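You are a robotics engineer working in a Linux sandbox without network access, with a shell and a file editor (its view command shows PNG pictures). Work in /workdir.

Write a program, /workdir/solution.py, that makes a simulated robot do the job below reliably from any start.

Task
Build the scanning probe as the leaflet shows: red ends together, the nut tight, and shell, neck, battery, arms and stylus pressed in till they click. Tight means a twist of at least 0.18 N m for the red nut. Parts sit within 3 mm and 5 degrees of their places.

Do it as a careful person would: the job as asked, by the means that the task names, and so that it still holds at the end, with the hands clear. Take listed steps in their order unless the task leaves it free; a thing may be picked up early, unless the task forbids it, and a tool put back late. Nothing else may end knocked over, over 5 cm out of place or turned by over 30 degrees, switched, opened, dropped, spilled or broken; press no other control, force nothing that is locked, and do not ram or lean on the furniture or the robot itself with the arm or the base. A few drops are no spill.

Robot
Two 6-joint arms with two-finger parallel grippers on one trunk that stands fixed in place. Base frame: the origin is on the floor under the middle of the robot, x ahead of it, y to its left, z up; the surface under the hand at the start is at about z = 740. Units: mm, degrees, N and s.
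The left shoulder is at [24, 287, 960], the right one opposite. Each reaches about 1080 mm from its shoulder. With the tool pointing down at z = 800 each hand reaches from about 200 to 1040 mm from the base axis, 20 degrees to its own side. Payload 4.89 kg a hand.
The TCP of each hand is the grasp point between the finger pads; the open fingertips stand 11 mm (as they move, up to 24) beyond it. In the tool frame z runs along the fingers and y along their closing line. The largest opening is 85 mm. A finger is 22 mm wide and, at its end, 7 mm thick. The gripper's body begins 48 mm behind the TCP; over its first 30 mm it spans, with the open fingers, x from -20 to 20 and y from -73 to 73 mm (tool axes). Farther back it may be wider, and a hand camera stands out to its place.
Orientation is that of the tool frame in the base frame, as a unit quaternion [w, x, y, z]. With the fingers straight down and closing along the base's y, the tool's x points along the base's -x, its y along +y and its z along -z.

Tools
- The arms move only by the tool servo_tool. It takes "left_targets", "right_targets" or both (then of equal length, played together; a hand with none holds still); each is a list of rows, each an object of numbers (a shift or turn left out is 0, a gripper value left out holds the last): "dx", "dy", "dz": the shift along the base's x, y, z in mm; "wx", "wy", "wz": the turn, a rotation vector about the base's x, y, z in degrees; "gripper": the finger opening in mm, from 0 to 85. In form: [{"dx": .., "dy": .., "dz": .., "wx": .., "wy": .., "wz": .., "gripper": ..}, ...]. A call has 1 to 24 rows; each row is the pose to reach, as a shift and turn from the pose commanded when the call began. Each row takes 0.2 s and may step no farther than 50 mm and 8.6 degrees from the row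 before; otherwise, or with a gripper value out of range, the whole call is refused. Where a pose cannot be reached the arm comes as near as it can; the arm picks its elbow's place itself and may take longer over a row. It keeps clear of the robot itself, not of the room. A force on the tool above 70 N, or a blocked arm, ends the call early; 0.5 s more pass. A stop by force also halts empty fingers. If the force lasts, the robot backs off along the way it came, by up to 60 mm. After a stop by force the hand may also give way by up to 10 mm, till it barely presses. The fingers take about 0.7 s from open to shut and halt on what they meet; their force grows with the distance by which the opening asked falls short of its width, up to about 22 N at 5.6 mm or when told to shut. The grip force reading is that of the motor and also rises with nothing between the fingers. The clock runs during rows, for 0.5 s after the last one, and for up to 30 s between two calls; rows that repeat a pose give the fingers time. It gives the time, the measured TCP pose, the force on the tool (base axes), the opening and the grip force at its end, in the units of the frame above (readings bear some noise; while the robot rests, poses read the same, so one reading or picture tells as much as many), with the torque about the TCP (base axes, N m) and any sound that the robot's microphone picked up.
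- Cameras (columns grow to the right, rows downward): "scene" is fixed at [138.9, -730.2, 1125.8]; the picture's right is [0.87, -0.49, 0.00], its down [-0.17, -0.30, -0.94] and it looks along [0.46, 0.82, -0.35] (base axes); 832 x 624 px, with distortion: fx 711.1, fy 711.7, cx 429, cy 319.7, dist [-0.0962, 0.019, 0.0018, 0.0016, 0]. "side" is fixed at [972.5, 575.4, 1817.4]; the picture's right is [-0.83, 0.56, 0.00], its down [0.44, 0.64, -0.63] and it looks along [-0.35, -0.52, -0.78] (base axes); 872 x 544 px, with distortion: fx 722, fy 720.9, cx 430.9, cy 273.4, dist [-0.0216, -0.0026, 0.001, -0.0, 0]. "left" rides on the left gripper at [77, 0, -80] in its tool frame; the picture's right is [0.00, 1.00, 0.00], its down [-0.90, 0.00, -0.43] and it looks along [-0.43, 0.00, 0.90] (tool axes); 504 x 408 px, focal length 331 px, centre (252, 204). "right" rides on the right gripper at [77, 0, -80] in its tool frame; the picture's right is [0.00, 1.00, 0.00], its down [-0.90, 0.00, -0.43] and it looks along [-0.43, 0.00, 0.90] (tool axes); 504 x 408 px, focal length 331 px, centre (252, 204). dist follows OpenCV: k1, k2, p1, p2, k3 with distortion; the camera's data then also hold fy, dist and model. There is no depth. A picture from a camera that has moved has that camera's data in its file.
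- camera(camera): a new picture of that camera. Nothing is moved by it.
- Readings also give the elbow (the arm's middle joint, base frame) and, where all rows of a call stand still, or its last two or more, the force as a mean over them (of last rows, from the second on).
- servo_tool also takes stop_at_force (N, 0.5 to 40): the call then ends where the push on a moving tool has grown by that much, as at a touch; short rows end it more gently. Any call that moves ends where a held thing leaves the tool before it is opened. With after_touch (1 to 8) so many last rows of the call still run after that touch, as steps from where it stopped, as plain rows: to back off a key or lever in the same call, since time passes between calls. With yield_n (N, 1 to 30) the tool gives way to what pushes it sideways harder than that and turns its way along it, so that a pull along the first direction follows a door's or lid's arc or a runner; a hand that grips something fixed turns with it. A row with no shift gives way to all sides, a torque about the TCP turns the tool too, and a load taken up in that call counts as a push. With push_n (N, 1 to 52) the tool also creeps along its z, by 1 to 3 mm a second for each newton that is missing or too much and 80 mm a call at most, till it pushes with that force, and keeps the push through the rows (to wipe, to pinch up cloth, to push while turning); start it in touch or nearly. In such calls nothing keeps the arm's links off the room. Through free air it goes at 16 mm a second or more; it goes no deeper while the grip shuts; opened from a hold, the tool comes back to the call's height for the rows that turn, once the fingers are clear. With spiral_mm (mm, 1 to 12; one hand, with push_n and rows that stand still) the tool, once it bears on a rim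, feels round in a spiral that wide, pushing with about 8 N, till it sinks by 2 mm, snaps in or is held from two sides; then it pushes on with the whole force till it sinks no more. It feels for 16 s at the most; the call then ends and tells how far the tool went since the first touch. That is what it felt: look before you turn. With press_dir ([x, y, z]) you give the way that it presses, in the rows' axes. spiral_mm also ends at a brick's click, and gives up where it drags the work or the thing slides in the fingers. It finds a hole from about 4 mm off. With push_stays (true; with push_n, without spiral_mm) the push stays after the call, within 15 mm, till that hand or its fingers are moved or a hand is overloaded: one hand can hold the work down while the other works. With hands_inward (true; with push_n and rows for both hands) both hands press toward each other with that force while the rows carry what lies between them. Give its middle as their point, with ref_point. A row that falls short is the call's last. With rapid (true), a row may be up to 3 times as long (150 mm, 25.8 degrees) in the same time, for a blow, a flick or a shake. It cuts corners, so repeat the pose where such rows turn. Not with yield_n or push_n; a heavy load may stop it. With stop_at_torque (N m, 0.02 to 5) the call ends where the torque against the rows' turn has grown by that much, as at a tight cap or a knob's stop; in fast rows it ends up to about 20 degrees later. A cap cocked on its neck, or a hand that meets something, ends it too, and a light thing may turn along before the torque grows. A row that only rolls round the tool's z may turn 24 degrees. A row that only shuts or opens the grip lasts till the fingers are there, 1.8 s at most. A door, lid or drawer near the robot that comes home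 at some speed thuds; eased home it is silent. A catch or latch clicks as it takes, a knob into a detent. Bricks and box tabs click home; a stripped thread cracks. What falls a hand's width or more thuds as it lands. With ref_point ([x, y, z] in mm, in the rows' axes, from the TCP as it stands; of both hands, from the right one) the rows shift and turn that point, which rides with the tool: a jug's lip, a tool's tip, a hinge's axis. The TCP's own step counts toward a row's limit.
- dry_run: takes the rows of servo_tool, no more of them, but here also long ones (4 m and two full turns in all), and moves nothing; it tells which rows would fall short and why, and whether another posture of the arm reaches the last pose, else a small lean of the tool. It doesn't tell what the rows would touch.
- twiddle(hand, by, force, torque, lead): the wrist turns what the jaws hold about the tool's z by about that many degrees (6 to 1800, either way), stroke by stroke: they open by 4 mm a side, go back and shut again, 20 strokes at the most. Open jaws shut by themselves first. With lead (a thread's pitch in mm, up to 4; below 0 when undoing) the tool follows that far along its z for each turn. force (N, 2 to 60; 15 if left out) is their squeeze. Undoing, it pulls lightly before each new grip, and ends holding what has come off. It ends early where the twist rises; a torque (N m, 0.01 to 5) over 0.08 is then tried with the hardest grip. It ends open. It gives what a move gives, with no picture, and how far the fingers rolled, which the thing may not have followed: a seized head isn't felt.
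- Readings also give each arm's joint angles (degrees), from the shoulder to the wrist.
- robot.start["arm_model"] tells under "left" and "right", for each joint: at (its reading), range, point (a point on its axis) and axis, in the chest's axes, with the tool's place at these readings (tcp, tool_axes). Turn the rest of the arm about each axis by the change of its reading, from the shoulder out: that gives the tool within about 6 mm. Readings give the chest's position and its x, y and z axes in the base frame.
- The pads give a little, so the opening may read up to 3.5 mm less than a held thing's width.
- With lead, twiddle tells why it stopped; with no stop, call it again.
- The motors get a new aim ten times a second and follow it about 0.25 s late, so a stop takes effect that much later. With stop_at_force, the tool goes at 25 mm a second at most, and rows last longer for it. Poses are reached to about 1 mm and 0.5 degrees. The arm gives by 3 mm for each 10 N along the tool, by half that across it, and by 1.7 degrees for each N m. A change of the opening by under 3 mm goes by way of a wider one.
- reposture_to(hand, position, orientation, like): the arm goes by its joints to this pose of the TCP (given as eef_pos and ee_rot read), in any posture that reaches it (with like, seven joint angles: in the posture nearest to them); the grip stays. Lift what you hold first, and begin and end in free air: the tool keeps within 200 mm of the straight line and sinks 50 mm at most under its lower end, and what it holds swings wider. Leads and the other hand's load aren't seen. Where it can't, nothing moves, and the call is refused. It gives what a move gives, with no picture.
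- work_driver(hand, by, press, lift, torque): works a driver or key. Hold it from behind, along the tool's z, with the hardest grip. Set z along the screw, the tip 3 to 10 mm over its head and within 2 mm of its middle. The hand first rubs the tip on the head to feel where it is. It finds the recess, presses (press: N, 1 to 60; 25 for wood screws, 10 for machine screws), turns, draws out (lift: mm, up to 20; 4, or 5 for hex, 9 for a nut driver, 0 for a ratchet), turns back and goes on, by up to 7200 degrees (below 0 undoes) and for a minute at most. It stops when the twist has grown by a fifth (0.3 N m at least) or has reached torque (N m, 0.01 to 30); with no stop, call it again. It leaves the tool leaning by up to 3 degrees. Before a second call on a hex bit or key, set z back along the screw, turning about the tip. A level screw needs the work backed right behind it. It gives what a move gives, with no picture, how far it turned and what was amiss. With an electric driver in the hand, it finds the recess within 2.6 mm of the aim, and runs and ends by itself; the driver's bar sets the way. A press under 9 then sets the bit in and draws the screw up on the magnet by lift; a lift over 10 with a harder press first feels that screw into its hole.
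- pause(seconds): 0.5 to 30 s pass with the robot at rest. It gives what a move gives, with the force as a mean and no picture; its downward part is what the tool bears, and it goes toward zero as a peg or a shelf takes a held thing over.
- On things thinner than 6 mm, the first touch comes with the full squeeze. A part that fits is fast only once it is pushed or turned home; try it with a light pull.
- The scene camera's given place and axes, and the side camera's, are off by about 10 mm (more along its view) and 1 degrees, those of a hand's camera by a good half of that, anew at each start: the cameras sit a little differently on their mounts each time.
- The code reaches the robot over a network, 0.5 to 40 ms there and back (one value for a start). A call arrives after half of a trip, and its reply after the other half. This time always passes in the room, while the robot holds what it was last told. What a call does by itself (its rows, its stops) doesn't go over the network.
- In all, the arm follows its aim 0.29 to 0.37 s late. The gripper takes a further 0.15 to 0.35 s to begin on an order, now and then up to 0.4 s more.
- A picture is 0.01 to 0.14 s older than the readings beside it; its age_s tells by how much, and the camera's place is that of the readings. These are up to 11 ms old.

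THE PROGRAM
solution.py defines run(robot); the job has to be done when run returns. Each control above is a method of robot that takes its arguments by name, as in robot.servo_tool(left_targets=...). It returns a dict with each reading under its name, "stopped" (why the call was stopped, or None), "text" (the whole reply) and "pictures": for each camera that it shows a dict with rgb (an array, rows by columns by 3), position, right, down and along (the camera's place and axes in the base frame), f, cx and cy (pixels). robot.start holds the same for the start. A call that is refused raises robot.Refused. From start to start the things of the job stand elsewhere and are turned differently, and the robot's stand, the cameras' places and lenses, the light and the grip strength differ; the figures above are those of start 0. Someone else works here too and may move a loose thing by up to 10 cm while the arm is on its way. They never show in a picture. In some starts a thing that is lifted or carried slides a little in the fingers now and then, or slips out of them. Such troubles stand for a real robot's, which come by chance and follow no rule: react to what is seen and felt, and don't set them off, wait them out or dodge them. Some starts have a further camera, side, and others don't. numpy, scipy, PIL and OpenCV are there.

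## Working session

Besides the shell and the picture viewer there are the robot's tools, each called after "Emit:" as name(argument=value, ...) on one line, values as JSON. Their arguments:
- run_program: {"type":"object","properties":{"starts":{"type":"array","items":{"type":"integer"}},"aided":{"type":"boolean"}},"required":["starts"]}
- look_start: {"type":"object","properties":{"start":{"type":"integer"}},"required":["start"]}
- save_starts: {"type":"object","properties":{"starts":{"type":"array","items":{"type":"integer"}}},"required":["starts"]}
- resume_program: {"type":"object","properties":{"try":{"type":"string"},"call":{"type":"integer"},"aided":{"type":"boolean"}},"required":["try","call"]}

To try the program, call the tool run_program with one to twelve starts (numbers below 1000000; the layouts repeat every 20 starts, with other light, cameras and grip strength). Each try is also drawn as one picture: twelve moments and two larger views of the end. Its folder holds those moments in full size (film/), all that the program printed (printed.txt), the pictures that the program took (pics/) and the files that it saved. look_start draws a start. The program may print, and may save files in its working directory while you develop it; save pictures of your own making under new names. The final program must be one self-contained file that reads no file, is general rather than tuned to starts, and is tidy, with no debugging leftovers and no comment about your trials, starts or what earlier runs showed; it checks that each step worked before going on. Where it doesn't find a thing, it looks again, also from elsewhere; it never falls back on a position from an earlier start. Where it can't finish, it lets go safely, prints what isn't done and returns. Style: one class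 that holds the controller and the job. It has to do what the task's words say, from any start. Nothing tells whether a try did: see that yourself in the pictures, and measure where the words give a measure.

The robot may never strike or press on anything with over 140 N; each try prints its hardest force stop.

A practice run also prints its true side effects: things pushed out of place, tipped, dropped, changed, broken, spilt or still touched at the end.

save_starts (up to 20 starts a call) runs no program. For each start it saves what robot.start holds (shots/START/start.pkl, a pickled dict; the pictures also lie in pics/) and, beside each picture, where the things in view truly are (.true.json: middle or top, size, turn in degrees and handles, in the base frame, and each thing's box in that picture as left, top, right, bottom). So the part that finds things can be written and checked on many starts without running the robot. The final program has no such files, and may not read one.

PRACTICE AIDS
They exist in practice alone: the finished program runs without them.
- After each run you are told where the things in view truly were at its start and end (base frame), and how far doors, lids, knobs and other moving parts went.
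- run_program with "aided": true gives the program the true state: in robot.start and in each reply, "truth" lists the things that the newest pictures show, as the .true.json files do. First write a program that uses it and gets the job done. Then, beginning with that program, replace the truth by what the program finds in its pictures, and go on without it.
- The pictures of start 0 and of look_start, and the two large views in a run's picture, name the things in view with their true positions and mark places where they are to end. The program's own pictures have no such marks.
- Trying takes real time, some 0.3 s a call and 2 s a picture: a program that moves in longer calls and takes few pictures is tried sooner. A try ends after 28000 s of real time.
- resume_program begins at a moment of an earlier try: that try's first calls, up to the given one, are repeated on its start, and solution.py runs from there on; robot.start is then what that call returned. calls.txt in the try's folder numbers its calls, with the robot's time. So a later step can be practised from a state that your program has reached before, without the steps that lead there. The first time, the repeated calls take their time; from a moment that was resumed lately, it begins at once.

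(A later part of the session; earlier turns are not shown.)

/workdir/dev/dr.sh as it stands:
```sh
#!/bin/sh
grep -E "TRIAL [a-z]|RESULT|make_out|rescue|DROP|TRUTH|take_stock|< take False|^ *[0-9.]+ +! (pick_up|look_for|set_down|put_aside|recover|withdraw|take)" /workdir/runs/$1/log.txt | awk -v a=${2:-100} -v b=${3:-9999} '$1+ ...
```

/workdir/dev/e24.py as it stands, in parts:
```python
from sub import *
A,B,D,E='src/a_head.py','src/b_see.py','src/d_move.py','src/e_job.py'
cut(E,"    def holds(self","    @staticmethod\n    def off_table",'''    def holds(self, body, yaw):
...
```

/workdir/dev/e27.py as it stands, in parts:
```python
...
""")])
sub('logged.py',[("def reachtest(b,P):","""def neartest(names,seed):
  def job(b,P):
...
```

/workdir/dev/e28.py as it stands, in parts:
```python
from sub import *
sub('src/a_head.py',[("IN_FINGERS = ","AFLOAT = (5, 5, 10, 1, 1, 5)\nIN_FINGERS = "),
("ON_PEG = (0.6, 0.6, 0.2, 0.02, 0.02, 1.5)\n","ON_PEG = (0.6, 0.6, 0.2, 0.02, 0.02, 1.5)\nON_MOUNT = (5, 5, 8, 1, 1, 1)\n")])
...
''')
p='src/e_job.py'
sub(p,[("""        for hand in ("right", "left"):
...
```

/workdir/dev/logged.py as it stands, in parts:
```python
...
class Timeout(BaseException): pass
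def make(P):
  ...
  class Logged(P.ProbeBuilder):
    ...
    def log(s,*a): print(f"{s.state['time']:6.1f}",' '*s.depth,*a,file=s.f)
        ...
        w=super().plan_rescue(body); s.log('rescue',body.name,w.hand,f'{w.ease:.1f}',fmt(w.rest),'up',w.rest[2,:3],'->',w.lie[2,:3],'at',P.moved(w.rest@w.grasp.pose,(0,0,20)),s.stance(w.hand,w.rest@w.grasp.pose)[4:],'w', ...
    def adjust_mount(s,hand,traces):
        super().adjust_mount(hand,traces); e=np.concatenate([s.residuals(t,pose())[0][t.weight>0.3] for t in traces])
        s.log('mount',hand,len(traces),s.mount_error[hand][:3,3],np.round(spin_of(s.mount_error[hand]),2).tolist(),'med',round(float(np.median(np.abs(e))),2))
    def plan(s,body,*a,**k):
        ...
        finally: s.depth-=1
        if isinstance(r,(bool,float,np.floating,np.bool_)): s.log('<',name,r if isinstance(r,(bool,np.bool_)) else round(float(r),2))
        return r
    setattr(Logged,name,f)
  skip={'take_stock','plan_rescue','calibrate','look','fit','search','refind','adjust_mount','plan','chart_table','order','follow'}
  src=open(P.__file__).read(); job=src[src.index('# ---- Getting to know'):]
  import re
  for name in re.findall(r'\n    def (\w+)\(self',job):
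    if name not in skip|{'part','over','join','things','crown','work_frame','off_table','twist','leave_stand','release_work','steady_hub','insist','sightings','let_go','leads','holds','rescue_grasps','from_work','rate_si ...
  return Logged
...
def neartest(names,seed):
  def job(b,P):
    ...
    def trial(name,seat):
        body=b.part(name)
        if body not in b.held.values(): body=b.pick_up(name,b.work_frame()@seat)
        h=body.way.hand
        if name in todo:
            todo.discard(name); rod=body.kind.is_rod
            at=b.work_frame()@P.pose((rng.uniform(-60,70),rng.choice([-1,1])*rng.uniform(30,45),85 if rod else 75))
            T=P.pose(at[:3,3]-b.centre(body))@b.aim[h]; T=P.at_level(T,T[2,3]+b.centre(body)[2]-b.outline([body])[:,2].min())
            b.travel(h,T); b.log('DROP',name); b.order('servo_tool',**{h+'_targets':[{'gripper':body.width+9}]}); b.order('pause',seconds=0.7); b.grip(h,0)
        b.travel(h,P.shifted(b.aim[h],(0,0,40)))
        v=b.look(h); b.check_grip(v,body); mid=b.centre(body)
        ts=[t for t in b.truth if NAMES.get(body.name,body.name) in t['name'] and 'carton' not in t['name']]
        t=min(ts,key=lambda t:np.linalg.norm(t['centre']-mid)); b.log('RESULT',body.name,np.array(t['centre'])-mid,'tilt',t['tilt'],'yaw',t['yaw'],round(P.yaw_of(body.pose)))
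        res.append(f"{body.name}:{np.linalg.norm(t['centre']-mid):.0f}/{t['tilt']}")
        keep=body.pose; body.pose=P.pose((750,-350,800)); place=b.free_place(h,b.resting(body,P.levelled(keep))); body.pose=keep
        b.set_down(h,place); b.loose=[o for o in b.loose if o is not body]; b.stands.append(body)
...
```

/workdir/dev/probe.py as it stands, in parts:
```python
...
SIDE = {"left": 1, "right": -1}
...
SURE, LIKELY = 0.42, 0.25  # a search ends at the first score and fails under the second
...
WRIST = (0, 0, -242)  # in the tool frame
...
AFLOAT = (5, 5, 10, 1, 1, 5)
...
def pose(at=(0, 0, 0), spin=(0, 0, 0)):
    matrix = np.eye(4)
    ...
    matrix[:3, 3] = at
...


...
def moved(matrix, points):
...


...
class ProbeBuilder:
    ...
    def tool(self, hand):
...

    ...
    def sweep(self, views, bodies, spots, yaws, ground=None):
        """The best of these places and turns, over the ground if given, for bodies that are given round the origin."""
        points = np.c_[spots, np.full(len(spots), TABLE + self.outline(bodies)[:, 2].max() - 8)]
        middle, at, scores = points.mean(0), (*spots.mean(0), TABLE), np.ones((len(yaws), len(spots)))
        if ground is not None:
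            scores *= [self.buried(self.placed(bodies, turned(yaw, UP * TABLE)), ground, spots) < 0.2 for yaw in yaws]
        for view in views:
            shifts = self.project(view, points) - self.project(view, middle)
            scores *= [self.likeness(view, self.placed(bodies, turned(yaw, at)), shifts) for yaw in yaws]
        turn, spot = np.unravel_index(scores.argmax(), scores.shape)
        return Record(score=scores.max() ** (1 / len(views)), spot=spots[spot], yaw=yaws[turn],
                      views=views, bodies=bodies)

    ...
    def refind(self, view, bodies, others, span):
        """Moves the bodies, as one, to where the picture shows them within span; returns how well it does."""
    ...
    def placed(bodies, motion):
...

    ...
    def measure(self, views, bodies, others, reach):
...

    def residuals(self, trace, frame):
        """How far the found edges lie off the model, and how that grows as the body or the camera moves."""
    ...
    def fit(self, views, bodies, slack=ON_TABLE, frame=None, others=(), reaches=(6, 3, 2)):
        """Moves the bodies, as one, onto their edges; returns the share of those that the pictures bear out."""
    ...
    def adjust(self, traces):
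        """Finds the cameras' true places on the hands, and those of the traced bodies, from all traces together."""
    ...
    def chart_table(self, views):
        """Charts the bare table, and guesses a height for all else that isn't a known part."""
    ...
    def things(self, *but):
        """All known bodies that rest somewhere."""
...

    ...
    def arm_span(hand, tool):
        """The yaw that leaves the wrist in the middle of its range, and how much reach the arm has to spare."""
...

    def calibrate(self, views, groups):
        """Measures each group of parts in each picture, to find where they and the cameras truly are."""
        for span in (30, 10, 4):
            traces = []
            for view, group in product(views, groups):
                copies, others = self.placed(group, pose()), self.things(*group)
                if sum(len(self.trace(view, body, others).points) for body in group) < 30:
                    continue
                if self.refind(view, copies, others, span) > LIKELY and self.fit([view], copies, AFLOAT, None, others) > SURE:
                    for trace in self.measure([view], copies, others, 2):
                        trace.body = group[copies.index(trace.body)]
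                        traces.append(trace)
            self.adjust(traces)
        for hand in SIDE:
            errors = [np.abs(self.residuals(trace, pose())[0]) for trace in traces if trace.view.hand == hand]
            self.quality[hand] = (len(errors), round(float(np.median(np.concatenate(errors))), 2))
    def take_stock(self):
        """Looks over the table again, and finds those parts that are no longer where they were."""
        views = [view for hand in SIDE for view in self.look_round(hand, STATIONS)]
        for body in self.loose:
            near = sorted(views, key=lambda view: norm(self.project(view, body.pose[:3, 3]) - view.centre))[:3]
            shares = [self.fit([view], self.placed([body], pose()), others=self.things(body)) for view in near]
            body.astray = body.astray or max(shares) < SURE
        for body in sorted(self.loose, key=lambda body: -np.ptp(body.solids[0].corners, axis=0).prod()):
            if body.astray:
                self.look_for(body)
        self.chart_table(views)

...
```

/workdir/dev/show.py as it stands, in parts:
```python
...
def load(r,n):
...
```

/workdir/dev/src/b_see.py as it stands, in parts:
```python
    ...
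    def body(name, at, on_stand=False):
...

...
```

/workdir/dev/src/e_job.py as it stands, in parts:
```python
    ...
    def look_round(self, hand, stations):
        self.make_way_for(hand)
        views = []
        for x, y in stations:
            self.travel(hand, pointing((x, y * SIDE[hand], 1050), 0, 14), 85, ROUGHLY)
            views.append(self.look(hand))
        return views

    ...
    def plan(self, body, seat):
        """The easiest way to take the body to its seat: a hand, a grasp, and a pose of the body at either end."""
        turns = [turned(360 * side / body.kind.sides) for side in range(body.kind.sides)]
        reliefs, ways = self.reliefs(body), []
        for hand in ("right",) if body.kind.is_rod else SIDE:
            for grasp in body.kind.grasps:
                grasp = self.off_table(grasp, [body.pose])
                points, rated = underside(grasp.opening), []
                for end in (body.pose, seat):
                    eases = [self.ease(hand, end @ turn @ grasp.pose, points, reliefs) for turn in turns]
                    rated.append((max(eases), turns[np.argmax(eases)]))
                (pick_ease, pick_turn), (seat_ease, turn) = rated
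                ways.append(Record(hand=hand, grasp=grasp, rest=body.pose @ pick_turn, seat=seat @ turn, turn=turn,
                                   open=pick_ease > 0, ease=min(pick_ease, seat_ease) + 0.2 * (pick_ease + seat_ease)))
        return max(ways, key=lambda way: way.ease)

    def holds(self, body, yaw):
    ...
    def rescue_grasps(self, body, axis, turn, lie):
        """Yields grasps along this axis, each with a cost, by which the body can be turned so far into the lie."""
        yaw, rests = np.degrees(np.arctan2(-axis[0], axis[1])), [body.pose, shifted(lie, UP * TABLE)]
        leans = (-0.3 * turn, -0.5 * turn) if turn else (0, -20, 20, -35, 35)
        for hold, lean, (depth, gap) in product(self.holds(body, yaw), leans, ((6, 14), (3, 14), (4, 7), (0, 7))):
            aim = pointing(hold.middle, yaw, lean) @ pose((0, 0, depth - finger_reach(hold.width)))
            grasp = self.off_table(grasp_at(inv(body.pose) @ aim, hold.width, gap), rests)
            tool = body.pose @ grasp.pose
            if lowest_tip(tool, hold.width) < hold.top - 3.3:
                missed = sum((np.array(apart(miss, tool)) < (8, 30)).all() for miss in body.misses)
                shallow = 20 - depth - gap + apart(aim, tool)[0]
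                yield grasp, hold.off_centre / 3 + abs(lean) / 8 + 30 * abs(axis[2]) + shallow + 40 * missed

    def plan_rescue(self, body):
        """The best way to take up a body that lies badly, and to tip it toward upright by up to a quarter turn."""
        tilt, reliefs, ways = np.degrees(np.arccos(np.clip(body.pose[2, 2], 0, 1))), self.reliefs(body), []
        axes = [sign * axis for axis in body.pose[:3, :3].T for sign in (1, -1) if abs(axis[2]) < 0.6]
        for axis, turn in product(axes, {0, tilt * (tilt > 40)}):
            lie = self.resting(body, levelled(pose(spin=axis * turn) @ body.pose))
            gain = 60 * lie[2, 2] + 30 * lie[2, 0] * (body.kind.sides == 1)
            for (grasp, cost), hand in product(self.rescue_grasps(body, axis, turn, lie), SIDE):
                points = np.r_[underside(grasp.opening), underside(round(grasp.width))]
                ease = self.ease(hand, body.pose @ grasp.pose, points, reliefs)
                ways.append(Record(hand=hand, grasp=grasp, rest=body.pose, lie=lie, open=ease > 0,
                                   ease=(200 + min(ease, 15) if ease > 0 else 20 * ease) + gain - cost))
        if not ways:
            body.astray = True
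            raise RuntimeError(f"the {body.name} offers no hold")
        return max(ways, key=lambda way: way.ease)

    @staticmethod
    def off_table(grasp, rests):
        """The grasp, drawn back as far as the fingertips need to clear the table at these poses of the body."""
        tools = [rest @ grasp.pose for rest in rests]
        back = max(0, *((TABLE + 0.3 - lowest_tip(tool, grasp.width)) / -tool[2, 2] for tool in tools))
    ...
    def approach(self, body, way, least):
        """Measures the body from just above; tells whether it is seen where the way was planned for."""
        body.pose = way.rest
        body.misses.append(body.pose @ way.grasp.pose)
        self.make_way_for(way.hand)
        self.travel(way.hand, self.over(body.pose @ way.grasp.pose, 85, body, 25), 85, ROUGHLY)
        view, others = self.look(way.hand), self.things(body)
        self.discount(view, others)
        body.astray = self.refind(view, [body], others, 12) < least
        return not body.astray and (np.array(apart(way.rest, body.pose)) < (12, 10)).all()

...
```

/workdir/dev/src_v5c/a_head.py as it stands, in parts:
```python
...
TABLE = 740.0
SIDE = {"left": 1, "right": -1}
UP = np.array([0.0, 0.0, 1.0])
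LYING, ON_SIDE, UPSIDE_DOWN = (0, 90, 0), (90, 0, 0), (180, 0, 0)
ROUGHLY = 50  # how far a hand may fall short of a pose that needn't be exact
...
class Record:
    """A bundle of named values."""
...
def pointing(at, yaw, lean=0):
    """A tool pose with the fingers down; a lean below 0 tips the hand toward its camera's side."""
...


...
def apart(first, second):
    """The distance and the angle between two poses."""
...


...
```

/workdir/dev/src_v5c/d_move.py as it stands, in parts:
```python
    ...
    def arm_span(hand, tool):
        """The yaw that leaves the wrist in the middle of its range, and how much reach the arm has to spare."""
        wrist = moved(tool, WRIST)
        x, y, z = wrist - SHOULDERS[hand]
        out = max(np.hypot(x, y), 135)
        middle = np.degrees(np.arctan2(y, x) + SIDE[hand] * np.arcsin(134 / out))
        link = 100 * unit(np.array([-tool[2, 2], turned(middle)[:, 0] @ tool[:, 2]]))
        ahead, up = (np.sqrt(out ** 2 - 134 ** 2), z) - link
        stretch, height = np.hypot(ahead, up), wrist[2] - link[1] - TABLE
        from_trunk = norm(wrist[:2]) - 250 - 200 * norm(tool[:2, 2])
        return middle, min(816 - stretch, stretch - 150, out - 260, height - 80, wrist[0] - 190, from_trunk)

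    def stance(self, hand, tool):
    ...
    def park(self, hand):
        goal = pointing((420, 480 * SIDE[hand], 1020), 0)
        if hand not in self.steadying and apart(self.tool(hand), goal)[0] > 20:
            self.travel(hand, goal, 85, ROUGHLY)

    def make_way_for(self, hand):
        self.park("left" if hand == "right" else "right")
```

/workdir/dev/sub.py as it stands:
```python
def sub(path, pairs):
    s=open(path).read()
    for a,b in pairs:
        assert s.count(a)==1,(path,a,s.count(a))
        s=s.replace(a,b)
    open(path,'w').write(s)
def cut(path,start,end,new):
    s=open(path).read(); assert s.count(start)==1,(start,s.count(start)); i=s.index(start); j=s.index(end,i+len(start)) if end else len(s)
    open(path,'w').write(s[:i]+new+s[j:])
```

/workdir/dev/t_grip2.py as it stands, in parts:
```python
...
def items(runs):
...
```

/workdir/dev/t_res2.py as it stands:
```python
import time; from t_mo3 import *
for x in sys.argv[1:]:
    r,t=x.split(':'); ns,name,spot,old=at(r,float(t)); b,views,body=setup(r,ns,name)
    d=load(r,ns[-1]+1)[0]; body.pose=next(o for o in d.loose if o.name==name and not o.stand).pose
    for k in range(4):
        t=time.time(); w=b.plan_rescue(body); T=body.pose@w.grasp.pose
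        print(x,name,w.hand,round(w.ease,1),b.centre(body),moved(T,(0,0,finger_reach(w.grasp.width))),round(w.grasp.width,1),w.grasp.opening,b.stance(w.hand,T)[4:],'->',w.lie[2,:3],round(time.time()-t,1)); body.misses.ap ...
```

```bash
cd /workdir/dev; cat > e29.py <<'E'
from sub import *
p='src/e_job.py'
sub(p,[("""        for view in views:
            view.colours = None
        self.chart_table(views)
""","""        for view in views:
            view.colours = None
        for match in groups:
            self.refind(match.views[0], match.bodies, self.things(*match.bodies), 18)
        self.chart_table(views)
""")])
cut(p,"    def calibrate(self, views, groups):","    def take_stock(self):",'''    def calibrate(self, views, groups):
        """Measures each group of parts in each picture, to find where they and the cameras truly are."""
        for span in (30, 10, 4):
            traces = []
            for view, group in product(views, groups):
                copies, others = self.placed(group, pose()), self.things(*group)
                if (sum(len(self.trace(view, body, others).points) for body in group) > 30
                        and self.refind(view, copies, others, span) > LIKELY
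                        and self.fit([view], copies, AFLOAT, others=others) > SURE):
                    for trace in self.measure([view], copies, others, 2):
                        trace.body = group[copies.index(trace.body)]
                        traces.append(trace)
            for hand in SIDE:
                if sum(trace.view.hand == hand for trace in traces) < 6:
                    raise RuntimeError(f"the {hand} camera shows too few of the parts")
            self.adjust(traces)

''')
sub('logged.py',[("""    def adjust_mount(s,hand,traces):
        super().adjust_mount(hand,traces); e=np.concatenate([s.residuals(t,pose())[0][t.weight>0.3] for t in traces])
        s.log('mount',hand,len(traces),""","""    def adjust(s,T):
      super().adjust(T)
      for hand in P.SIDE:
        traces=[t for t in T if t.view.hand==hand]; e=np.concatenate([s.residuals(t,pose())[0][t.weight>0.3] for t in traces])
        s.log('mount',hand,len(traces),"""),("'from_work','rate_sites'}","'from_work','rate_sites','cluster'}")])
E
python3 e29.py; sh mk.sh; cp probe.py /tmp/p.py; ./brief.sh 026_start9005 150 330 170 | grep -v "LOOK\|fit " | head -60
```

```text
 153.3 < take True
 163.1 DROP neck
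 165.6 . l pause [ 419.8 479.3 1021.2] [-0. 0.2 -0. ] F [ 0.1 0.1 -0.1] T [0.02, 0.02, -0.03] w 85.1 conds=0.7
 167.0 > recover 
 167.9 > take_stock
 176.1 TRUTH scanner neck [367. 265. 754.] -127.0 tilt 90
 196.4 > look_for neck
 202.9 search neck 0.30 [394.1 240.5 740. ] y57.3 up [-0. 0. 1.]
 202.9 search neck 0.60 [408.9 235.4 754.4] y-126.4 up [-0. 1. -0.]
 202.9 > look_about left
 218.0 make_out neck [371.1 261.4] 0.63 [407.9 235. 754.4] y-126.3 up [0. 1. 0.]
 218.0 > pick_up neck
 218.0 rescue neck right 262.3 [407.9 235. 754.4] y-126.3 up [0. 1. 0.] -> [0. 0. 1.] at [345.6 280.9 752.6] [-27. -36.3] w 11 25
 218.0 > approach neck 0.1
 234.1 . r [339.8 267.9 838.3] [ -0.1 -26.3 -35.6] n22 g85 err [ 1.5 -18.3 4.5] 1.0 F [ 0.8 -0.2 -0.4] T [0.0, 0.03, -0.02] w 85.1 right hand REACH: row 20 (row 20: the a
 234.9 . r [339.7 267.8 839.1] [ 0. -26.2 -35.6] n4 g85 err [ 1.4 -18.4 30.4] 1.0 F [ 0.1 1. -0.3] T [0.0, -0.05, 0.03] w 85.1 right hand REACH: row 1 (row 1: the arm wou
 234.9 refind 33 neck 0.81 [408.1 234.8 754.4] y-126.4 d [ 0. 0. -0.3] [ 0. -0.1 0. ]
 234.9 < approach True
 234.9 > take neck 7
 237.6 . r [339.8 267.8 839.2] [ 0. -26.2 -35.6] n5 gNone err [ 1.2 -18.3 43.5] 1.1 F [ 0.5 0.5 -0.3] T [0.01, -0.01, 0.0] w 24.8 right hand REACH: row 1 (row 1: the arm 
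 237.6 ! take RuntimeError("the right hand can't reach [339. 286. 796.]")
 237.6 ! pick_up RuntimeError("the right hand can't reach [339. 286. 796.]")
 237.6 > recover 
 237.6 > take_stock
 265.1 > pick_up neck
 265.1 rescue neck right 260.4 [408.1 234.8 754.4] y-126.4 up [ 0. 1. -0.] -> [ 0. -0. 1.] at [359. 271. 752.] [-27. -36.4] w 29 43
 265.1 > approach neck 0.1
 273.0 . r [352.5 276.9 828.3] [ -0.1 -27. -36.1] n4 g85 err [ 0.8 0.5 19.6] 0.3 F [-0.2 0.4 -0.3] T [0.0, -0.01, 0.03] w 85.4 right hand REACH: row 2 (row 2: the arm wou
 273.0 refind 42 neck 0.81 [408. 235.1 754.4] y-126.4 d [-0.1 0. 0.3] [-0. -0. -0.]
 273.0 < approach True
 273.0 > take neck 7
 275.5 . r [352.5 276.9 828.3] [ -0.1 -27. -36.1] n4 gNone err [ 1. 0.2 32.5] 0.3 F [0.3 0.7 0. ] T [-0.01, -0.01, 0.01] w 43.3 right hand REACH: row 1 (row 1: the arm wo
 275.5 ! take RuntimeError("the right hand can't reach [352. 277. 796.]")
 275.5 ! pick_up RuntimeError("the right hand can't reach [352. 277. 796.]")
 275.5 > recover 
 275.5 > take_stock
 304.5 > pick_up neck
 304.5 rescue neck right 256.6 [408. 235.1 754.4] y-126.4 up [-0. 1. 0.] -> [-0. -0. 1.] at [338.2 286.6 755.3] [-27. -36.4] w 11 25
 304.5 > approach neck 0.1
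 311.3 . r [334.5 279.9 844.9] [ 0.1 -25.7 -35.2] n15 g85 err [ 3.6 -12.1 7.3] 1.8 F [-0.5 -0.9 1. ] T [0.01, 0.01, -0.02] w 85.1 right hand REACH: row 14 (row 14: the ar
 312.1 . r [334.7 279.7 845. ] [ 0.1 -25.7 -35.2] n4 g85 err [ 3.8 -12.3 36.2] 1.8 F [-0.2 -1.1 -0.4] T [-0.02, -0.01, 0.03] w 85.1 right hand REACH: row 1 (row 1: the ar
 312.1 refind 51 neck 0.81 [407.8 234.9 754.4] y-126.6 d [0.2 0. 0. ] [-0. -0.1 0. ]
 312.1 < approach True
 312.1 > take neck 7
 314.6 . r [334.7 279.7 845. ] [ 0.1 -25.7 -35.2] n5 gNone err [ 3.8 -12.3 49.2] 1.9 F [-0.2 0.4 0.1] T [0.0, 0.03, 0.01] w 24.8 right hand REACH: row 1 (row 1: the arm w
 314.6 ! take RuntimeError("the right hand can't reach [331. 292. 796.]")
 314.6 ! pick_up RuntimeError("the right hand can't reach [331. 292. 796.]")
 314.6 > recover 
 314.6 > take_stock
```

```bash
cd /workdir/dev; grep "REACH" ../runs/026_start9005/log.txt | head -3 | cut -c100-420; python3 - <<'E'
import pickle,re,numpy as np,collections
from probe import *
from show import load
d=pickle.load(open('/workdir/runs/026_start9005/v033.pkl','rb')); print({k:v for k,v in d['state'].items() if 'joint' in k or 'elbow' in k}); print(d['state']['text'][-500:])
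R=pickle.load(open('/workdir/runs/022_start8000/reach.pkl','rb'))
c=collections.Counter(re.sub(r'[-\d.]+','#',t[3])[:160] for t in R); [print(n,k) for k,n in c.most_common(8)]
b,v=load('026_start9005',33); T=b.tool('right'); print(b.arm_span('right',T), moved(T,WRIST))
E
```

```text
-0.2 -0.4] T [0.0, 0.03, -0.02] w 85.1  right hand REACH: row 20 (row 20: the arm would meet the other arm; short by 5.0 mm and 0.0 degrees)
1.  -0.3] T [0.0, -0.05, 0.03] w 85.1  right hand REACH: row 1 (row 1: the arm would meet the other arm; short by 9.0 mm and 0.0 degrees)
  0.5 -0.3] T [0.01, -0.01, 0.0] w 24.8  right hand REACH: row 1 (row 1: the arm would meet the other arm; short by 8.0 mm and 0.0 degrees)
{'left_joint angles': [-31.2, -19.3, 0.0, 123.9, 104.6, 89.8, -31.5], 'left_elbow': [-56.4, 341.1, 1360.8], 'right_joint angles': [65.6, 47.8, 0.0, 69.6, 112.0, 115.7, 102.5], 'right_elbow': [184.9, -129.8, 1248.5], "right joints allow a turn about the tool's z of": [70.0, -270.0]}
[0.1, 1.0, -0.3]
right_ft_torque: [0.0, -0.05, 0.03]
right_width: 85.1
right_gripper_force: 0.1
right_joint angles: [65.6, 47.8, 0.0, 69.6, 112.0, 115.7, 102.5]
right_elbow: [184.9, -129.8, 1248.5]
right hand out of reach, approached as far as the arm can: row 1 (row 1: the arm would meet the other arm; short by 9.0 mm and 0.0 degrees)
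right joints allow a turn about the tool's z of: [70.0, -270.0]
chest position: [-0.1, 0.1, 959.8]
chest axes: [[1.0, 0.0, 0.0], [0.0, 1.0, 0.0], [0.0, 0.0, 1.0]]
208 every row is in reach
19 right hand would fall short: row # (row #: the arm would meet the robot's body; short by # mm and # degrees; no clear posture reaches the last pose from here; i
16 right hand would fall short: row # (row #: joint # at its end (# is at the shoulder); short by # mm and # degrees; no clear posture reaches the last pose from h
5 right hand would fall short: row # (row #: joint # at its end (# is at the shoulder); short by # mm and # degrees; another posture of the arm reaches the last p
2 right hand would fall short: row #, # (row #: joint # at its end (# is at the shoulder); short by # mm and # degrees; another posture of the arm reaches the las
2 right hand would fall short: row #, # (row #: the arm would meet the robot's body; short by # mm and # degrees; no clear posture reaches the last pose from here
2 right hand would fall short: row #, # (row #: the arm would meet the robot's body; short by # mm and # degrees; another posture of the arm reaches the last pose
2 right hand would fall short: row #, # (row #: joint # at its end (# is at the shoulder); short by # mm and # degrees; no clear posture reaches the last pose fro
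(np.float64(65.62361763556017), np.float64(62.700570256615606)) [ 252.70057026  329.94016708 1056.20296834]
```

```bash
cd /workdir/dev; cat > e30.py <<'E'
from sub import *
sub('src/a_head.py',[("WRIST = ","PARKED = {hand: np.array([420, 480 * side, 1020]) for hand, side in SIDE.items()}\nWRIST = "),
('SIDE = {"left": 1, "right": -1}\n','SIDE = {"left": 1, "right": -1}\nOTHER = {"left": "right", "right": "left"}\n')])
sub('src/d_move.py',[("""        return middle, min(816 - stretch, stretch - 150, out - 260, height - 80, wrist[0] - 190, from_trunk)
""","""        from_other = norm((wrist - PARKED[OTHER[hand]])[:2]) - 300
        return middle, min(816 - stretch, stretch - 150, out - 260, height - 80, wrist[0] - 190, from_trunk, from_other)
"""),
("pointing((420, 480 * SIDE[hand], 1020), 0)","pointing(PARKED[hand], 0)"),
("""
    def make_way_for(self, hand):
        self.park("left" if hand == "right" else "right")
""","")])
p='src/e_job.py'
s=open(p).read().replace("self.make_way_for(hand)","self.park(OTHER[hand])").replace("self.make_way_for(way.hand)","self.park(OTHER[way.hand])"); open(p,'w').write(s)
sub(p,[("body.misses.append(body.pose @ way.grasp.pose)","body.misses.append(Record(hand=way.hand, tool=body.pose @ way.grasp.pose))"),
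("apart(miss, tool)","apart(miss.tool, tool)"),
("""                                   ease=(200 + min(ease, 15) if ease > 0 else 20 * ease) + gain - cost))""",
"""                                   ease=(200 + min(ease, 15) if ease > 0 else 20 * ease) + gain - cost))"""),
("""            raise RuntimeError(f"the {body.name} offers no hold")
        return max(ways, key=lambda way: way.ease)
""","""            raise RuntimeError(f"the {body.name} offers no hold")
        return self.easiest(body, ways)

    @staticmethod
    def easiest(body, ways):
        return max(ways, key=lambda way: way.ease - 8 * sum(miss.hand == way.hand for miss in body.misses))
"""),
("""0.2 * (pick_ease + seat_ease)))
        return max(ways, key=lambda way: way.ease)
""","""0.2 * (pick_ease + seat_ease)))
        return self.easiest(body, ways)
""")])
sub('logged.py',[("rng.choice([-1,1])*rng.uniform(30,45),85 if rod else 75))","rng.choice([-1,1])*(rng.uniform(30,45) if rod else rng.uniform(47,54)),75 if rod else 25 if name=='neck' else 50))")])
E
python3 e30.py; tail -8 src/d_move.py; cat mk.sh; sh mk.sh; python3 -c "import probe"; sed -i 's/body.misses.append(T)/body.misses.append(Record(hand=w.hand,tool=T))/' t_res2.py;  OMP_NUM_THREADS=1 python3 t_res2.py 026_start9005:218
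```

```text
                self.glide(hand, at_level(self.aim[hand], level), leeway=ROUGHLY)
            if level > end[2, 3] + 4:
                self.glide(hand, at_level(end, level), gripper, ROUGHLY)

    def park(self, hand):
        goal = pointing(PARKED[hand], 0)
        if hand not in self.steadying and apart(self.tool(hand), goal)[0] > 20:
            self.travel(hand, goal, 85, ROUGHLY)
#!/bin/sh
cd /workdir/dev/src
{ cat a_head.py; echo; echo; cat c_class.py; for f in b_see.py d_move.py e_job.py; do [ -f $f ] && { echo; cat $f; }; done; [ -f f_run.py ] && { echo; echo; cat f_run.py; }; } > ../probe.py
026_start9005:218 neck left 207.4 [367.4 264.8 754.4] [357.7 271.9 751.4] 28.7 43 [ -0.  -36.3] -> [-0.  1. -0.] 2.1
026_start9005:218 neck left 205.7 [367.4 264.8 754.4] [344.8 281.4 748.4] 10.9 25 [ -0.  -36.3] -> [-0.  1. -0.] 2.1
026_start9005:218 neck left 205.1 [367.4 264.8 754.4] [364.2 267.2 751.4] 28.7 43 [ -0.  -36.3] -> [-0.  1. -0.] 2.1
026_start9005:218 neck right 180.8 [367.4 264.8 754.4] [404.7 237.4 751.9] 28.1 42 [ 35.  -36.3] -> [-0.  1. -0.] 2.3
```

```bash
cd /workdir/dev; cat > e31.py <<'E'
from sub import *
sub('src/d_move.py',[("""        from_other = norm((wrist - PARKED[OTHER[hand]])[:2]) - 300
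""","""        from_other = norm(wrist[:2] - (PARKED[OTHER[hand]][:2], (130, -300 * SIDE[hand])), axis=1).min() - 200
""")])
E
python3 e31.py; sh mk.sh; OMP_NUM_THREADS=1 python3 t_res2.py 026_start9005:218
```

```text
026_start9005:218 neck left 207.4 [367.4 264.8 754.4] [357.7 271.9 751.4] 28.7 43 [ -0.  -36.3] -> [-0.  1. -0.] 2.3
026_start9005:218 neck right 201.8 [367.4 264.8 754.4] [340.  285.  748.7] 10.9 25 [ 20.  -36.3] -> [-0.  1. -0.] 2.3
026_start9005:218 neck left 205.1 [367.4 264.8 754.4] [364.2 267.2 751.4] 28.7 43 [ -0.  -36.3] -> [-0.  1. -0.] 2.5
026_start9005:218 neck right 200.5 [367.4 264.8 754.4] [336.7 287.3 748.7] 10.9 25 [-20.  143.7] -> [-0.  1. -0.] 2.5
```

Emit:
run_program(starts=[9024,9025,9036,9037], aided=true)

```text
start 9024: the program ran to its end; ended at 1600 s after 601 calls; force stops 0; side effects: none; picture: runs/027_start9024/film.png
truly, at the start (base frame, mm): scanner base middle [599.0, -40.0, 755.0], turned 74.0 degrees; laser module middle [681.0, -18.0, 755.0], turned 52.0 degrees; camera module middle [453.0, -116.0, 755.0], turned -98.0 degrees; circuit board middle [540.0, 152.0, 759.0], turned -90.0 degrees; target hub middle [540.0, -282.0, 751.0], turned -53.0 degrees; scanner shell middle [663.0, 190.0, 765.0], turned 151.0 degrees; scanner neck middle [730.0, 34.0, 790.0], turned -154.0 degrees; grey battery middle [425.0, 112.0, 753.0], turned -95.0 degrees; red nut middle [414.0, -28.0, 748.0], turned -35.0 degrees; probe stylus middle [534.0, -386.0, 764.0], turned -90.0 degrees; target arm middle [652.0, -205.0, 763.0], turned -90.0 degrees; target arm middle [652.0, -255.0, 763.0], turned -90.0 degrees; target arm middle [652.0, -306.0, 763.0], turned -90.0 degrees; target arm middle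 [652.0, -356.0, 763.0], turned -90.0 degrees; battery carton middle [830.0, 330.0, 770.0], turned -84.0 degrees; scanner leaflet middle [901.0, 7.0, 873.0], turned -98.0 degrees
truly, at the end (base frame, mm): scanner base middle [570.0, -10.0, 755.0], turned -90.0 degrees; laser module middle [681.0, -18.0, 755.0], turned 52.0 degrees; camera module middle [453.0, -116.0, 755.0], turned -98.0 degrees; circuit board middle [540.0, 152.0, 759.0], turned -90.0 degrees; target hub middle [540.0, -282.0, 751.0], turned -53.0 degrees; scanner shell middle [570.0, -18.0, 782.0], turned -90.0 degrees; scanner neck middle [730.0, 34.0, 790.0], turned -154.0 degrees; grey battery middle [425.0, 112.0, 753.0], turned -95.0 degrees; red nut middle [414.0, -28.0, 748.0], turned -35.0 degrees; probe stylus middle [413.0, -239.0, 748.0], turned -6.0 degrees; target arm middle [616.0, -46.0, 781.0], turned -101.0 degrees; target arm middle [652.0, -255.0, 763.0], turned -90.0 degrees; target arm middle [652.0, -306.0, 763.0], turned -90.0 degrees; target arm middle [652.0, -356.0, 763.0], turned -90.0 degrees; scanner leaflet middle [901.0, 7.0, 873.0], turned -98.0 degrees; battery carton middle [830.0, 330.0, 770.0], turned -84.0 degrees
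Mishap: the stylus has slipped.
Mishap: the arm has slipped.
Mishap: the arm can't be found.
Mishap: the arm can't be found.
FAILED Timeout()
t 1600.2 real 1649 built 2 {'snap': 1} twist 0.0

start 9025: the program ran to its end; ended at 1371 s after 672 calls; force stops 0; side effects: none; picture: runs/027_start9025/film.png
truly, at the start (base frame, mm): scanner base middle [458.0, 180.0, 755.0], turned -61.0 degrees; laser module middle [559.0, 59.0, 755.0], turned -174.0 degrees; camera module middle [354.0, 213.0, 755.0], turned -80.0 degrees; circuit board middle [540.0, 302.0, 759.0], turned -90.0 degrees; target hub middle [558.0, -70.0, 751.0], turned 102.0 degrees; scanner shell middle [716.0, 296.0, 765.0], turned 15.0 degrees; scanner neck middle [652.0, -316.0, 790.0], turned -132.0 degrees; grey battery middle [643.0, 119.0, 753.0], turned -107.0 degrees; red nut middle [739.0, 134.0, 748.0], turned 129.0 degrees; probe stylus middle [534.0, -236.0, 764.0], turned -90.0 degrees; target arm middle [652.0, -55.0, 763.0], turned -90.0 degrees; target arm middle [652.0, -105.0, 763.0], turned -90.0 degrees; target arm middle [652.0, -156.0, 763.0], turned -90.0 degrees; target arm middle [652.0, -206.0, 763.0], turned -90.0 degrees; module carton middle [850.0, -370.0, 770.0], turned -95.0 degrees; scanner leaflet middle [878.0, -56.0, 873.0], turned -91.0 degrees
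truly, at the end (base frame, mm): scanner base middle [460.0, 140.0, 755.0], turned -120.0 degrees; laser module middle [559.0, 59.0, 755.0], turned -174.0 degrees; camera module middle [354.0, 213.0, 755.0], turned -80.0 degrees; circuit board middle [540.0, 302.0, 759.0], turned -90.0 degrees; target hub middle [670.0, 60.0, 751.0], turned -118.0 degrees; scanner shell middle [457.0, 133.0, 782.0], turned -120.0 degrees; scanner neck middle [446.0, -300.0, 790.0], turned -93.0 degrees; grey battery middle [370.0, -45.0, 753.0], turned 132.0 degrees; red nut middle [536.0, -30.0, 748.0], turned 132.0 degrees; probe stylus middle [535.0, -134.0, 748.0], turned 140.0 degrees; target arm middle [433.0, -134.0, 749.0], turned 138.0 degrees; target arm middle [731.0, -75.0, 749.0], turned -87.0 degrees; target arm middle [652.0, -156.0, 763.0], turned -90.0 degrees; target arm middle [652.0, -206.0, 763.0], turned -90.0 degrees; scanner leaflet middle [878.0, -56.0, 873.0], turned -91.0 degrees; module carton middle [850.0, -370.0, 770.0], turned -95.0 degrees
Mishap: the arm has slipped.
Mishap: the battery has slipped.
Mishap: the hub has slipped.
Mishap: the neck has slipped.
Mishap: the nut has slipped.
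Mishap: the stylus has slipped.
Mishap: the arm has slipped.
Mishap: the right hand was stopped: stopped in row 4 (right hand): the held thing left the tool; the commanded pose is now the measured one.
arm:1/90 battery:1/0 hub:0/180 neck:1/0 nut:1/1 stylus:1/90 arm:1/90
t 1371.1 real 1373 built 2 {'snap': 1} twist 0.0

start 9036: the program ran to its end; ended at 1600 s after 679 calls; force stops 0; side effects: none; picture: runs/027_start9036/film.png
truly, at the start (base frame, mm): scanner base middle [636.0, 178.0, 755.0], turned -170.0 degrees; laser module middle [768.0, 37.0, 755.0], turned 141.0 degrees; camera module middle [714.0, 20.0, 755.0], turned -22.0 degrees; circuit board middle [590.0, 302.0, 759.0], turned -90.0 degrees; target hub middle [583.0, -353.0, 751.0], turned -140.0 degrees; scanner shell middle [619.0, 411.0, 765.0], turned 3.0 degrees; scanner neck middle [536.0, -1.0, 790.0], turned -107.0 degrees; grey battery middle [685.0, 303.0, 753.0], turned 96.0 degrees; red nut middle [645.0, 17.0, 748.0], turned -101.0 degrees; probe stylus middle [584.0, -236.0, 764.0], turned -90.0 degrees; target arm middle [702.0, -55.0, 763.0], turned -90.0 degrees; target arm middle [702.0, -105.0, 763.0], turned -90.0 degrees; target arm middle [702.0, -156.0, 763.0], turned -90.0 degrees; target arm middle [702.0, -206.0, 763.0], turned -90.0 degrees; battery carton middle [880.0, 480.0, 770.0], turned -84.0 degrees
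truly, at the end (base frame, mm): scanner base middle [439.0, 139.0, 755.0], turned -90.0 degrees; laser module middle [768.0, 37.0, 755.0], turned 141.0 degrees; camera module middle [714.0, 20.0, 755.0], turned -22.0 degrees; circuit board middle [590.0, 302.0, 759.0], turned -90.0 degrees; target hub middle [384.0, -60.0, 751.0], turned 42.0 degrees; scanner shell middle [439.0, 131.0, 782.0], turned -91.0 degrees; scanner neck middle [550.0, 1.0, 754.0], turned -105.0 degrees; grey battery middle [655.0, 135.0, 753.0], turned 156.0 degrees; red nut middle [645.0, 17.0, 748.0], turned -101.0 degrees; probe stylus middle [477.0, -257.0, 748.0], turned 147.0 degrees; target arm middle [507.0, -118.0, 749.0], turned -76.0 degrees; target arm middle [389.0, -194.0, 749.0], turned 179.0 degrees; target arm middle [702.0, -156.0, 763.0], turned -90.0 degrees; target arm middle [702.0, -206.0, 763.0], turned -90.0 degrees
Mishap: the arm sits askew in the fingers.
Mishap: the hub has slipped.
Mishap: the stylus has slipped.
Mishap: the battery has slipped.
Mishap: the arm has slipped.
Mishap: the neck has slipped.
FAILED Timeout()
t 1600.3 real 1651 built 2 {'snap': 1} twist 0.0

start 9037: the program ran to its end; ended at 1602 s after 671 calls; force stops 0; side effects: none; picture: runs/027_start9037/film.png
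truly, at the start (base frame, mm): scanner base middle [563.0, 97.0, 755.0], turned -77.0 degrees; laser module middle [626.0, 369.0, 755.0], turned 24.0 degrees; camera module middle [758.0, 209.0, 755.0], turned 119.0 degrees; circuit board middle [640.0, 302.0, 759.0], turned -90.0 degrees; target hub middle [596.0, -85.0, 751.0], turned 73.0 degrees; scanner shell middle [510.0, 287.0, 765.0], turned 108.0 degrees; scanner neck middle [695.0, 67.0, 790.0], turned -83.0 degrees; grey battery middle [804.0, 97.0, 753.0], turned 94.0 degrees; red nut middle [639.0, 72.0, 748.0], turned 97.0 degrees; probe stylus middle [634.0, -236.0, 764.0], turned -90.0 degrees; target arm middle [752.0, -55.0, 763.0], turned -90.0 degrees; target arm middle [752.0, -105.0, 763.0], turned -90.0 degrees; target arm middle [752.0, -156.0, 763.0], turned -90.0 degrees; target arm middle [752.0, -206.0, 763.0], turned -90.0 degrees
truly, at the end (base frame, mm): scanner base middle [469.0, 100.0, 770.0], turned -101.0 degrees; laser module middle [626.0, 369.0, 755.0], turned 24.0 degrees; camera module middle [758.0, 209.0, 755.0], turned 119.0 degrees; circuit board middle [640.0, 302.0, 759.0], turned -90.0 degrees; target hub middle [596.0, -85.0, 751.0], turned 73.0 degrees; scanner shell middle [493.0, 87.0, 778.0], turned -101.0 degrees; scanner neck middle [507.0, -270.0, 790.0], turned 179.0 degrees; grey battery middle [804.0, 97.0, 753.0], turned 94.0 degrees; red nut middle [637.0, 72.0, 748.0], turned 98.0 degrees; probe stylus middle [512.0, 64.0, 748.0], turned -170.0 degrees; target arm middle [752.0, -55.0, 763.0], turned -90.0 degrees; target arm middle [752.0, -105.0, 763.0], turned -90.0 degrees; target arm middle [752.0, -156.0, 763.0], turned -90.0 degrees; target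 arm middle [752.0, -206.0, 763.0], turned -90.0 degrees; scanner leaflet middle [997.0, -33.0, 873.0], turned -96.0 degrees; module carton middle [950.0, -370.0, 770.0], turned -95.0 degrees
Mishap: the neck has slipped.
Mishap: the stylus has slipped.
Mishap: the stylus can't be picked up.
FAILED Timeout()
t 1601.9 real 1577 built 2 {'snap': 1} twist 0.0
```

```bash
cd /workdir/dev; ./dr.sh 027_start9037 120 1700 | head -70; grep -n "make_room\|slide_work" ../runs/027*/log.txt | cut -c1-100
```

```text
 120.9 TRUTH scanner base [460 81 755.] -90.0 tilt 0
 149.1 TRUTH scanner shell [529 73 835.] -90.0 tilt 1
 160.3 TRUTH scanner shell [459 73 782.] -90.0 tilt 0
 160.3 TRIAL neck
 182.8 DROP neck
 199.7 > take_stock
 202.8 TRUTH scanner neck [720 64 754.] -132.0 tilt 90
 246.0 make_out neck [720.1 65.3] 0.63 [670 65.9 754.4] y87.6 up [-0 1 0.]
 246.0 rescue neck right 253.0 [670 65.9 754.4] y87.6 up [-0 1 0.] -> [0 0 1.] at [707 64.3 752.] [-27 177.6] w 29 43
 297.1 TRUTH scanner neck [489 -120 790.] -163.0 tilt 0
 313.0 make_out neck [488.5 -120.] 0.50 [488.8 -120.2 740.] y61.9 up [-0 0 1.]
 344.6 TRUTH scanner neck [489 -121 843.] -161.0 tilt 0
 344.6 RESULT neck [-0.2 -0.9 -0.4] tilt 0 yaw -161.0 19
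 355.2 TRIAL stylus
 355.2 rescue stylus left 268.0 [673.4 -235.5 764.2] y0.2 up [-0 -0 1.] -> [0 -0 1.] at [622.1 -235.7 765.1] [-0 0.2] w 3 17
 365.1 TRUTH scanner neck [507 -270 790.] 179.0 tilt 0
 398.4 TRUTH probe stylus [487 -171 748.] -170.0 tilt 90
 413.6 make_out stylus [488.8 -171.] 0.80 [493.2 -209.8 748.4] y-80.1 up [0 -0 1.]
 432.3 DROP stylus
 436.9 > take_stock
 445.0 TRUTH probe stylus [515 63 748.] -171.0 tilt 90
 486.6 make_out stylus [517 63.5] 0.43 [520.8 24.5 748.4] y-81.4 up [-0 0 1.]
 486.6 rescue stylus left 233.8 [520.8 24.5 748.4] y-81.4 up [-0 0 1.] -> [0 0 1.] at [521.7 18.5 750.4] [35 -81.4] w 6 13
 508.0 < take False
 528.4 make_out stylus [515.9 63.1] 0.42 [519.5 24 748.5] y-81.0 up [-0 0 1.]
 528.4 rescue stylus right 233.0 [519.5 24 748.5] y-81.0 up [-0 0 1.] -> [-0 0 1.] at [520.5 17.9 750.4] [-35 99.] w 6 13
 559.6 < take False
 584.3 make_out stylus [515.7 63.6] 0.47 [519 24.2 748.4] y-81.4 up [0 0 1.]
 584.3 rescue stylus left 193.8 [519 24.2 748.4] y-81.4 up [0 0 1.] -> [-0 -0 1.] at [519.9 18.1 750.4] [35 -81.4] w 6 13
 607.0 < take False
 627.5 make_out stylus [515.9 63.] 0.46 [519.3 24 748.4] y-81.3 up [0 -0 1.]
 627.5 rescue stylus right 193.0 [519.3 24 748.4] y-81.3 up [0 -0 1.] -> [0 -0 1.] at [520.2 17.9 750.4] [-35 98.7] w 6 13
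 656.8 < take False
 681.5 make_out stylus [515.9 62.9] 0.42 [519.2 24.1 748.4] y-81.2 up [-0 0 1.]
 681.5 rescue stylus left 153.8 [519.2 24.1 748.4] y-81.2 up [-0 0 1.] -> [-0 -0 1.] at [520.2 18 750.4] [35 -81.2] w 6 13
 707.0 < take False
 727.0 make_out stylus [515.4 63.2] 0.45 [519.2 24.1 748.4] y-81.3 up [-0 0 1.]
 727.0 rescue stylus right 153.0 [519.2 24.1 748.4] y-81.3 up [-0 0 1.] -> [0 -0 1.] at [520.1 18 750.4] [-35 98.7] w 6 13
 755.8 < take False
 780.4 make_out stylus [515.3 63.5] 0.44 [519.3 24 748.4] y-81.1 up [-0 0 1.]
 780.4 rescue stylus left 113.8 [519.3 24 748.4] y-81.1 up [-0 0 1.] -> [0 0 1.] at [520.3 18 750.4] [35 -81.1] w 6 13
 805.9 < take False
 826.4 make_out stylus [514.9 64.9] 0.43 [518.8 25.6 748.5] y-81.4 up [-0 0 1.]
 826.4 rescue stylus right 71.1 [518.8 25.6 748.5] y-81.4 up [-0 0 1.] -> [0 -0 1.] at [519.8 18.7 751.7] [35 -81.4] w 6 13
 855.8 < take False
 865.3 TRUTH scanner base [461 85 755.] -87.0 tilt 0
 865.3 TRUTH scanner shell [461 77 782.] -87.0 tilt 0
 880.2 make_out stylus [515.3 64.4] 0.46 [519.1 25.7 748.4] y-81.2 up [0 0 1.]
 880.2 rescue stylus left 32.2 [519.1 25.7 748.4] y-81.2 up [0 0 1.] -> [0 -0 1.] at [520.1 18.8 751.7] [35 -81.2] w 6 13
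 905.5 < take False
 926.1 make_out stylus [515.3 65.6] 0.41 [519.1 25.7 748.5] y-81.3 up [-0 -0 1.]
 926.1 rescue stylus right -8.9 [519.1 25.7 748.5] y-81.3 up [-0 -0 1.] -> [0 -0 1.] at [520.2 18.8 751.7] [35 -81.3] w 6 13
 956.8 < take False
 956.8 ! pick_up ("the stylus can't be picked up")
 956.8 > take_stock
1007.4 make_out stylus [515.1 64.9] 0.37 [519.2 25.6 748.5] y-80.9 up [-0 -0 1.]
1084.3 make_out stylus [459.4 72.7] 0.09 [463.5 75.5 813.] y97.9 up [0 -0 1.]
1084.3 rescue stylus left -47.8 [519.2 25.6 748.5] y-80.9 up [-0 -0 1.] -> [0 -0 1.] at [520.3 18.7 751.7] [35 -80.9] w 6 13
1108.3 < take False
1128.7 make_out stylus [514.8 64.4] 0.42 [518.8 25.6 748.4] y-81.5 up [0 -0 1.]
1128.7 rescue stylus right 111.5 [518.8 25.6 748.4] y-81.5 up [0 -0 1.] -> [-0 -0 1.] at [519.8 18.6 751.7] [-35 98.5] w 6 13
1157.3 < take False
1181.7 make_out stylus [515 65.] 0.40 [519.1 25.8 748.5] y-81.1 up [0 -0 1.]
1181.7 rescue stylus left -87.8 [519.1 25.8 748.5] y-81.1 up [0 -0 1.] -> [0 0 1.] at [520.2 18.8 751.7] [35 -81.1] w 6 13
1204.6 < take False
1224.7 make_out stylus [515.2 65.1] 0.44 [519.1 25.6 748.4] y-81.0 up [0 -0 1.]
1224.7 rescue stylus right -128.9 [519.1 25.6 748.4] y-81.0 up [0 -0 1.] -> [0 0 1.] at [520.2 18.7 751.7] [35 -81.] w 6 13
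1252.3 < take False
1276.1 make_out stylus [515.3 64.7] 0.40 [519 25.4 748.4] y-81.2 up [0 0 1.]
1276.1 rescue stylus left -167.8 [519 25.4 748.4] y-81.2 up [0 0 1.] -> [-0 0 1.] at [520.1 18.5 751.7] [35 -81.2] w 6 13
```

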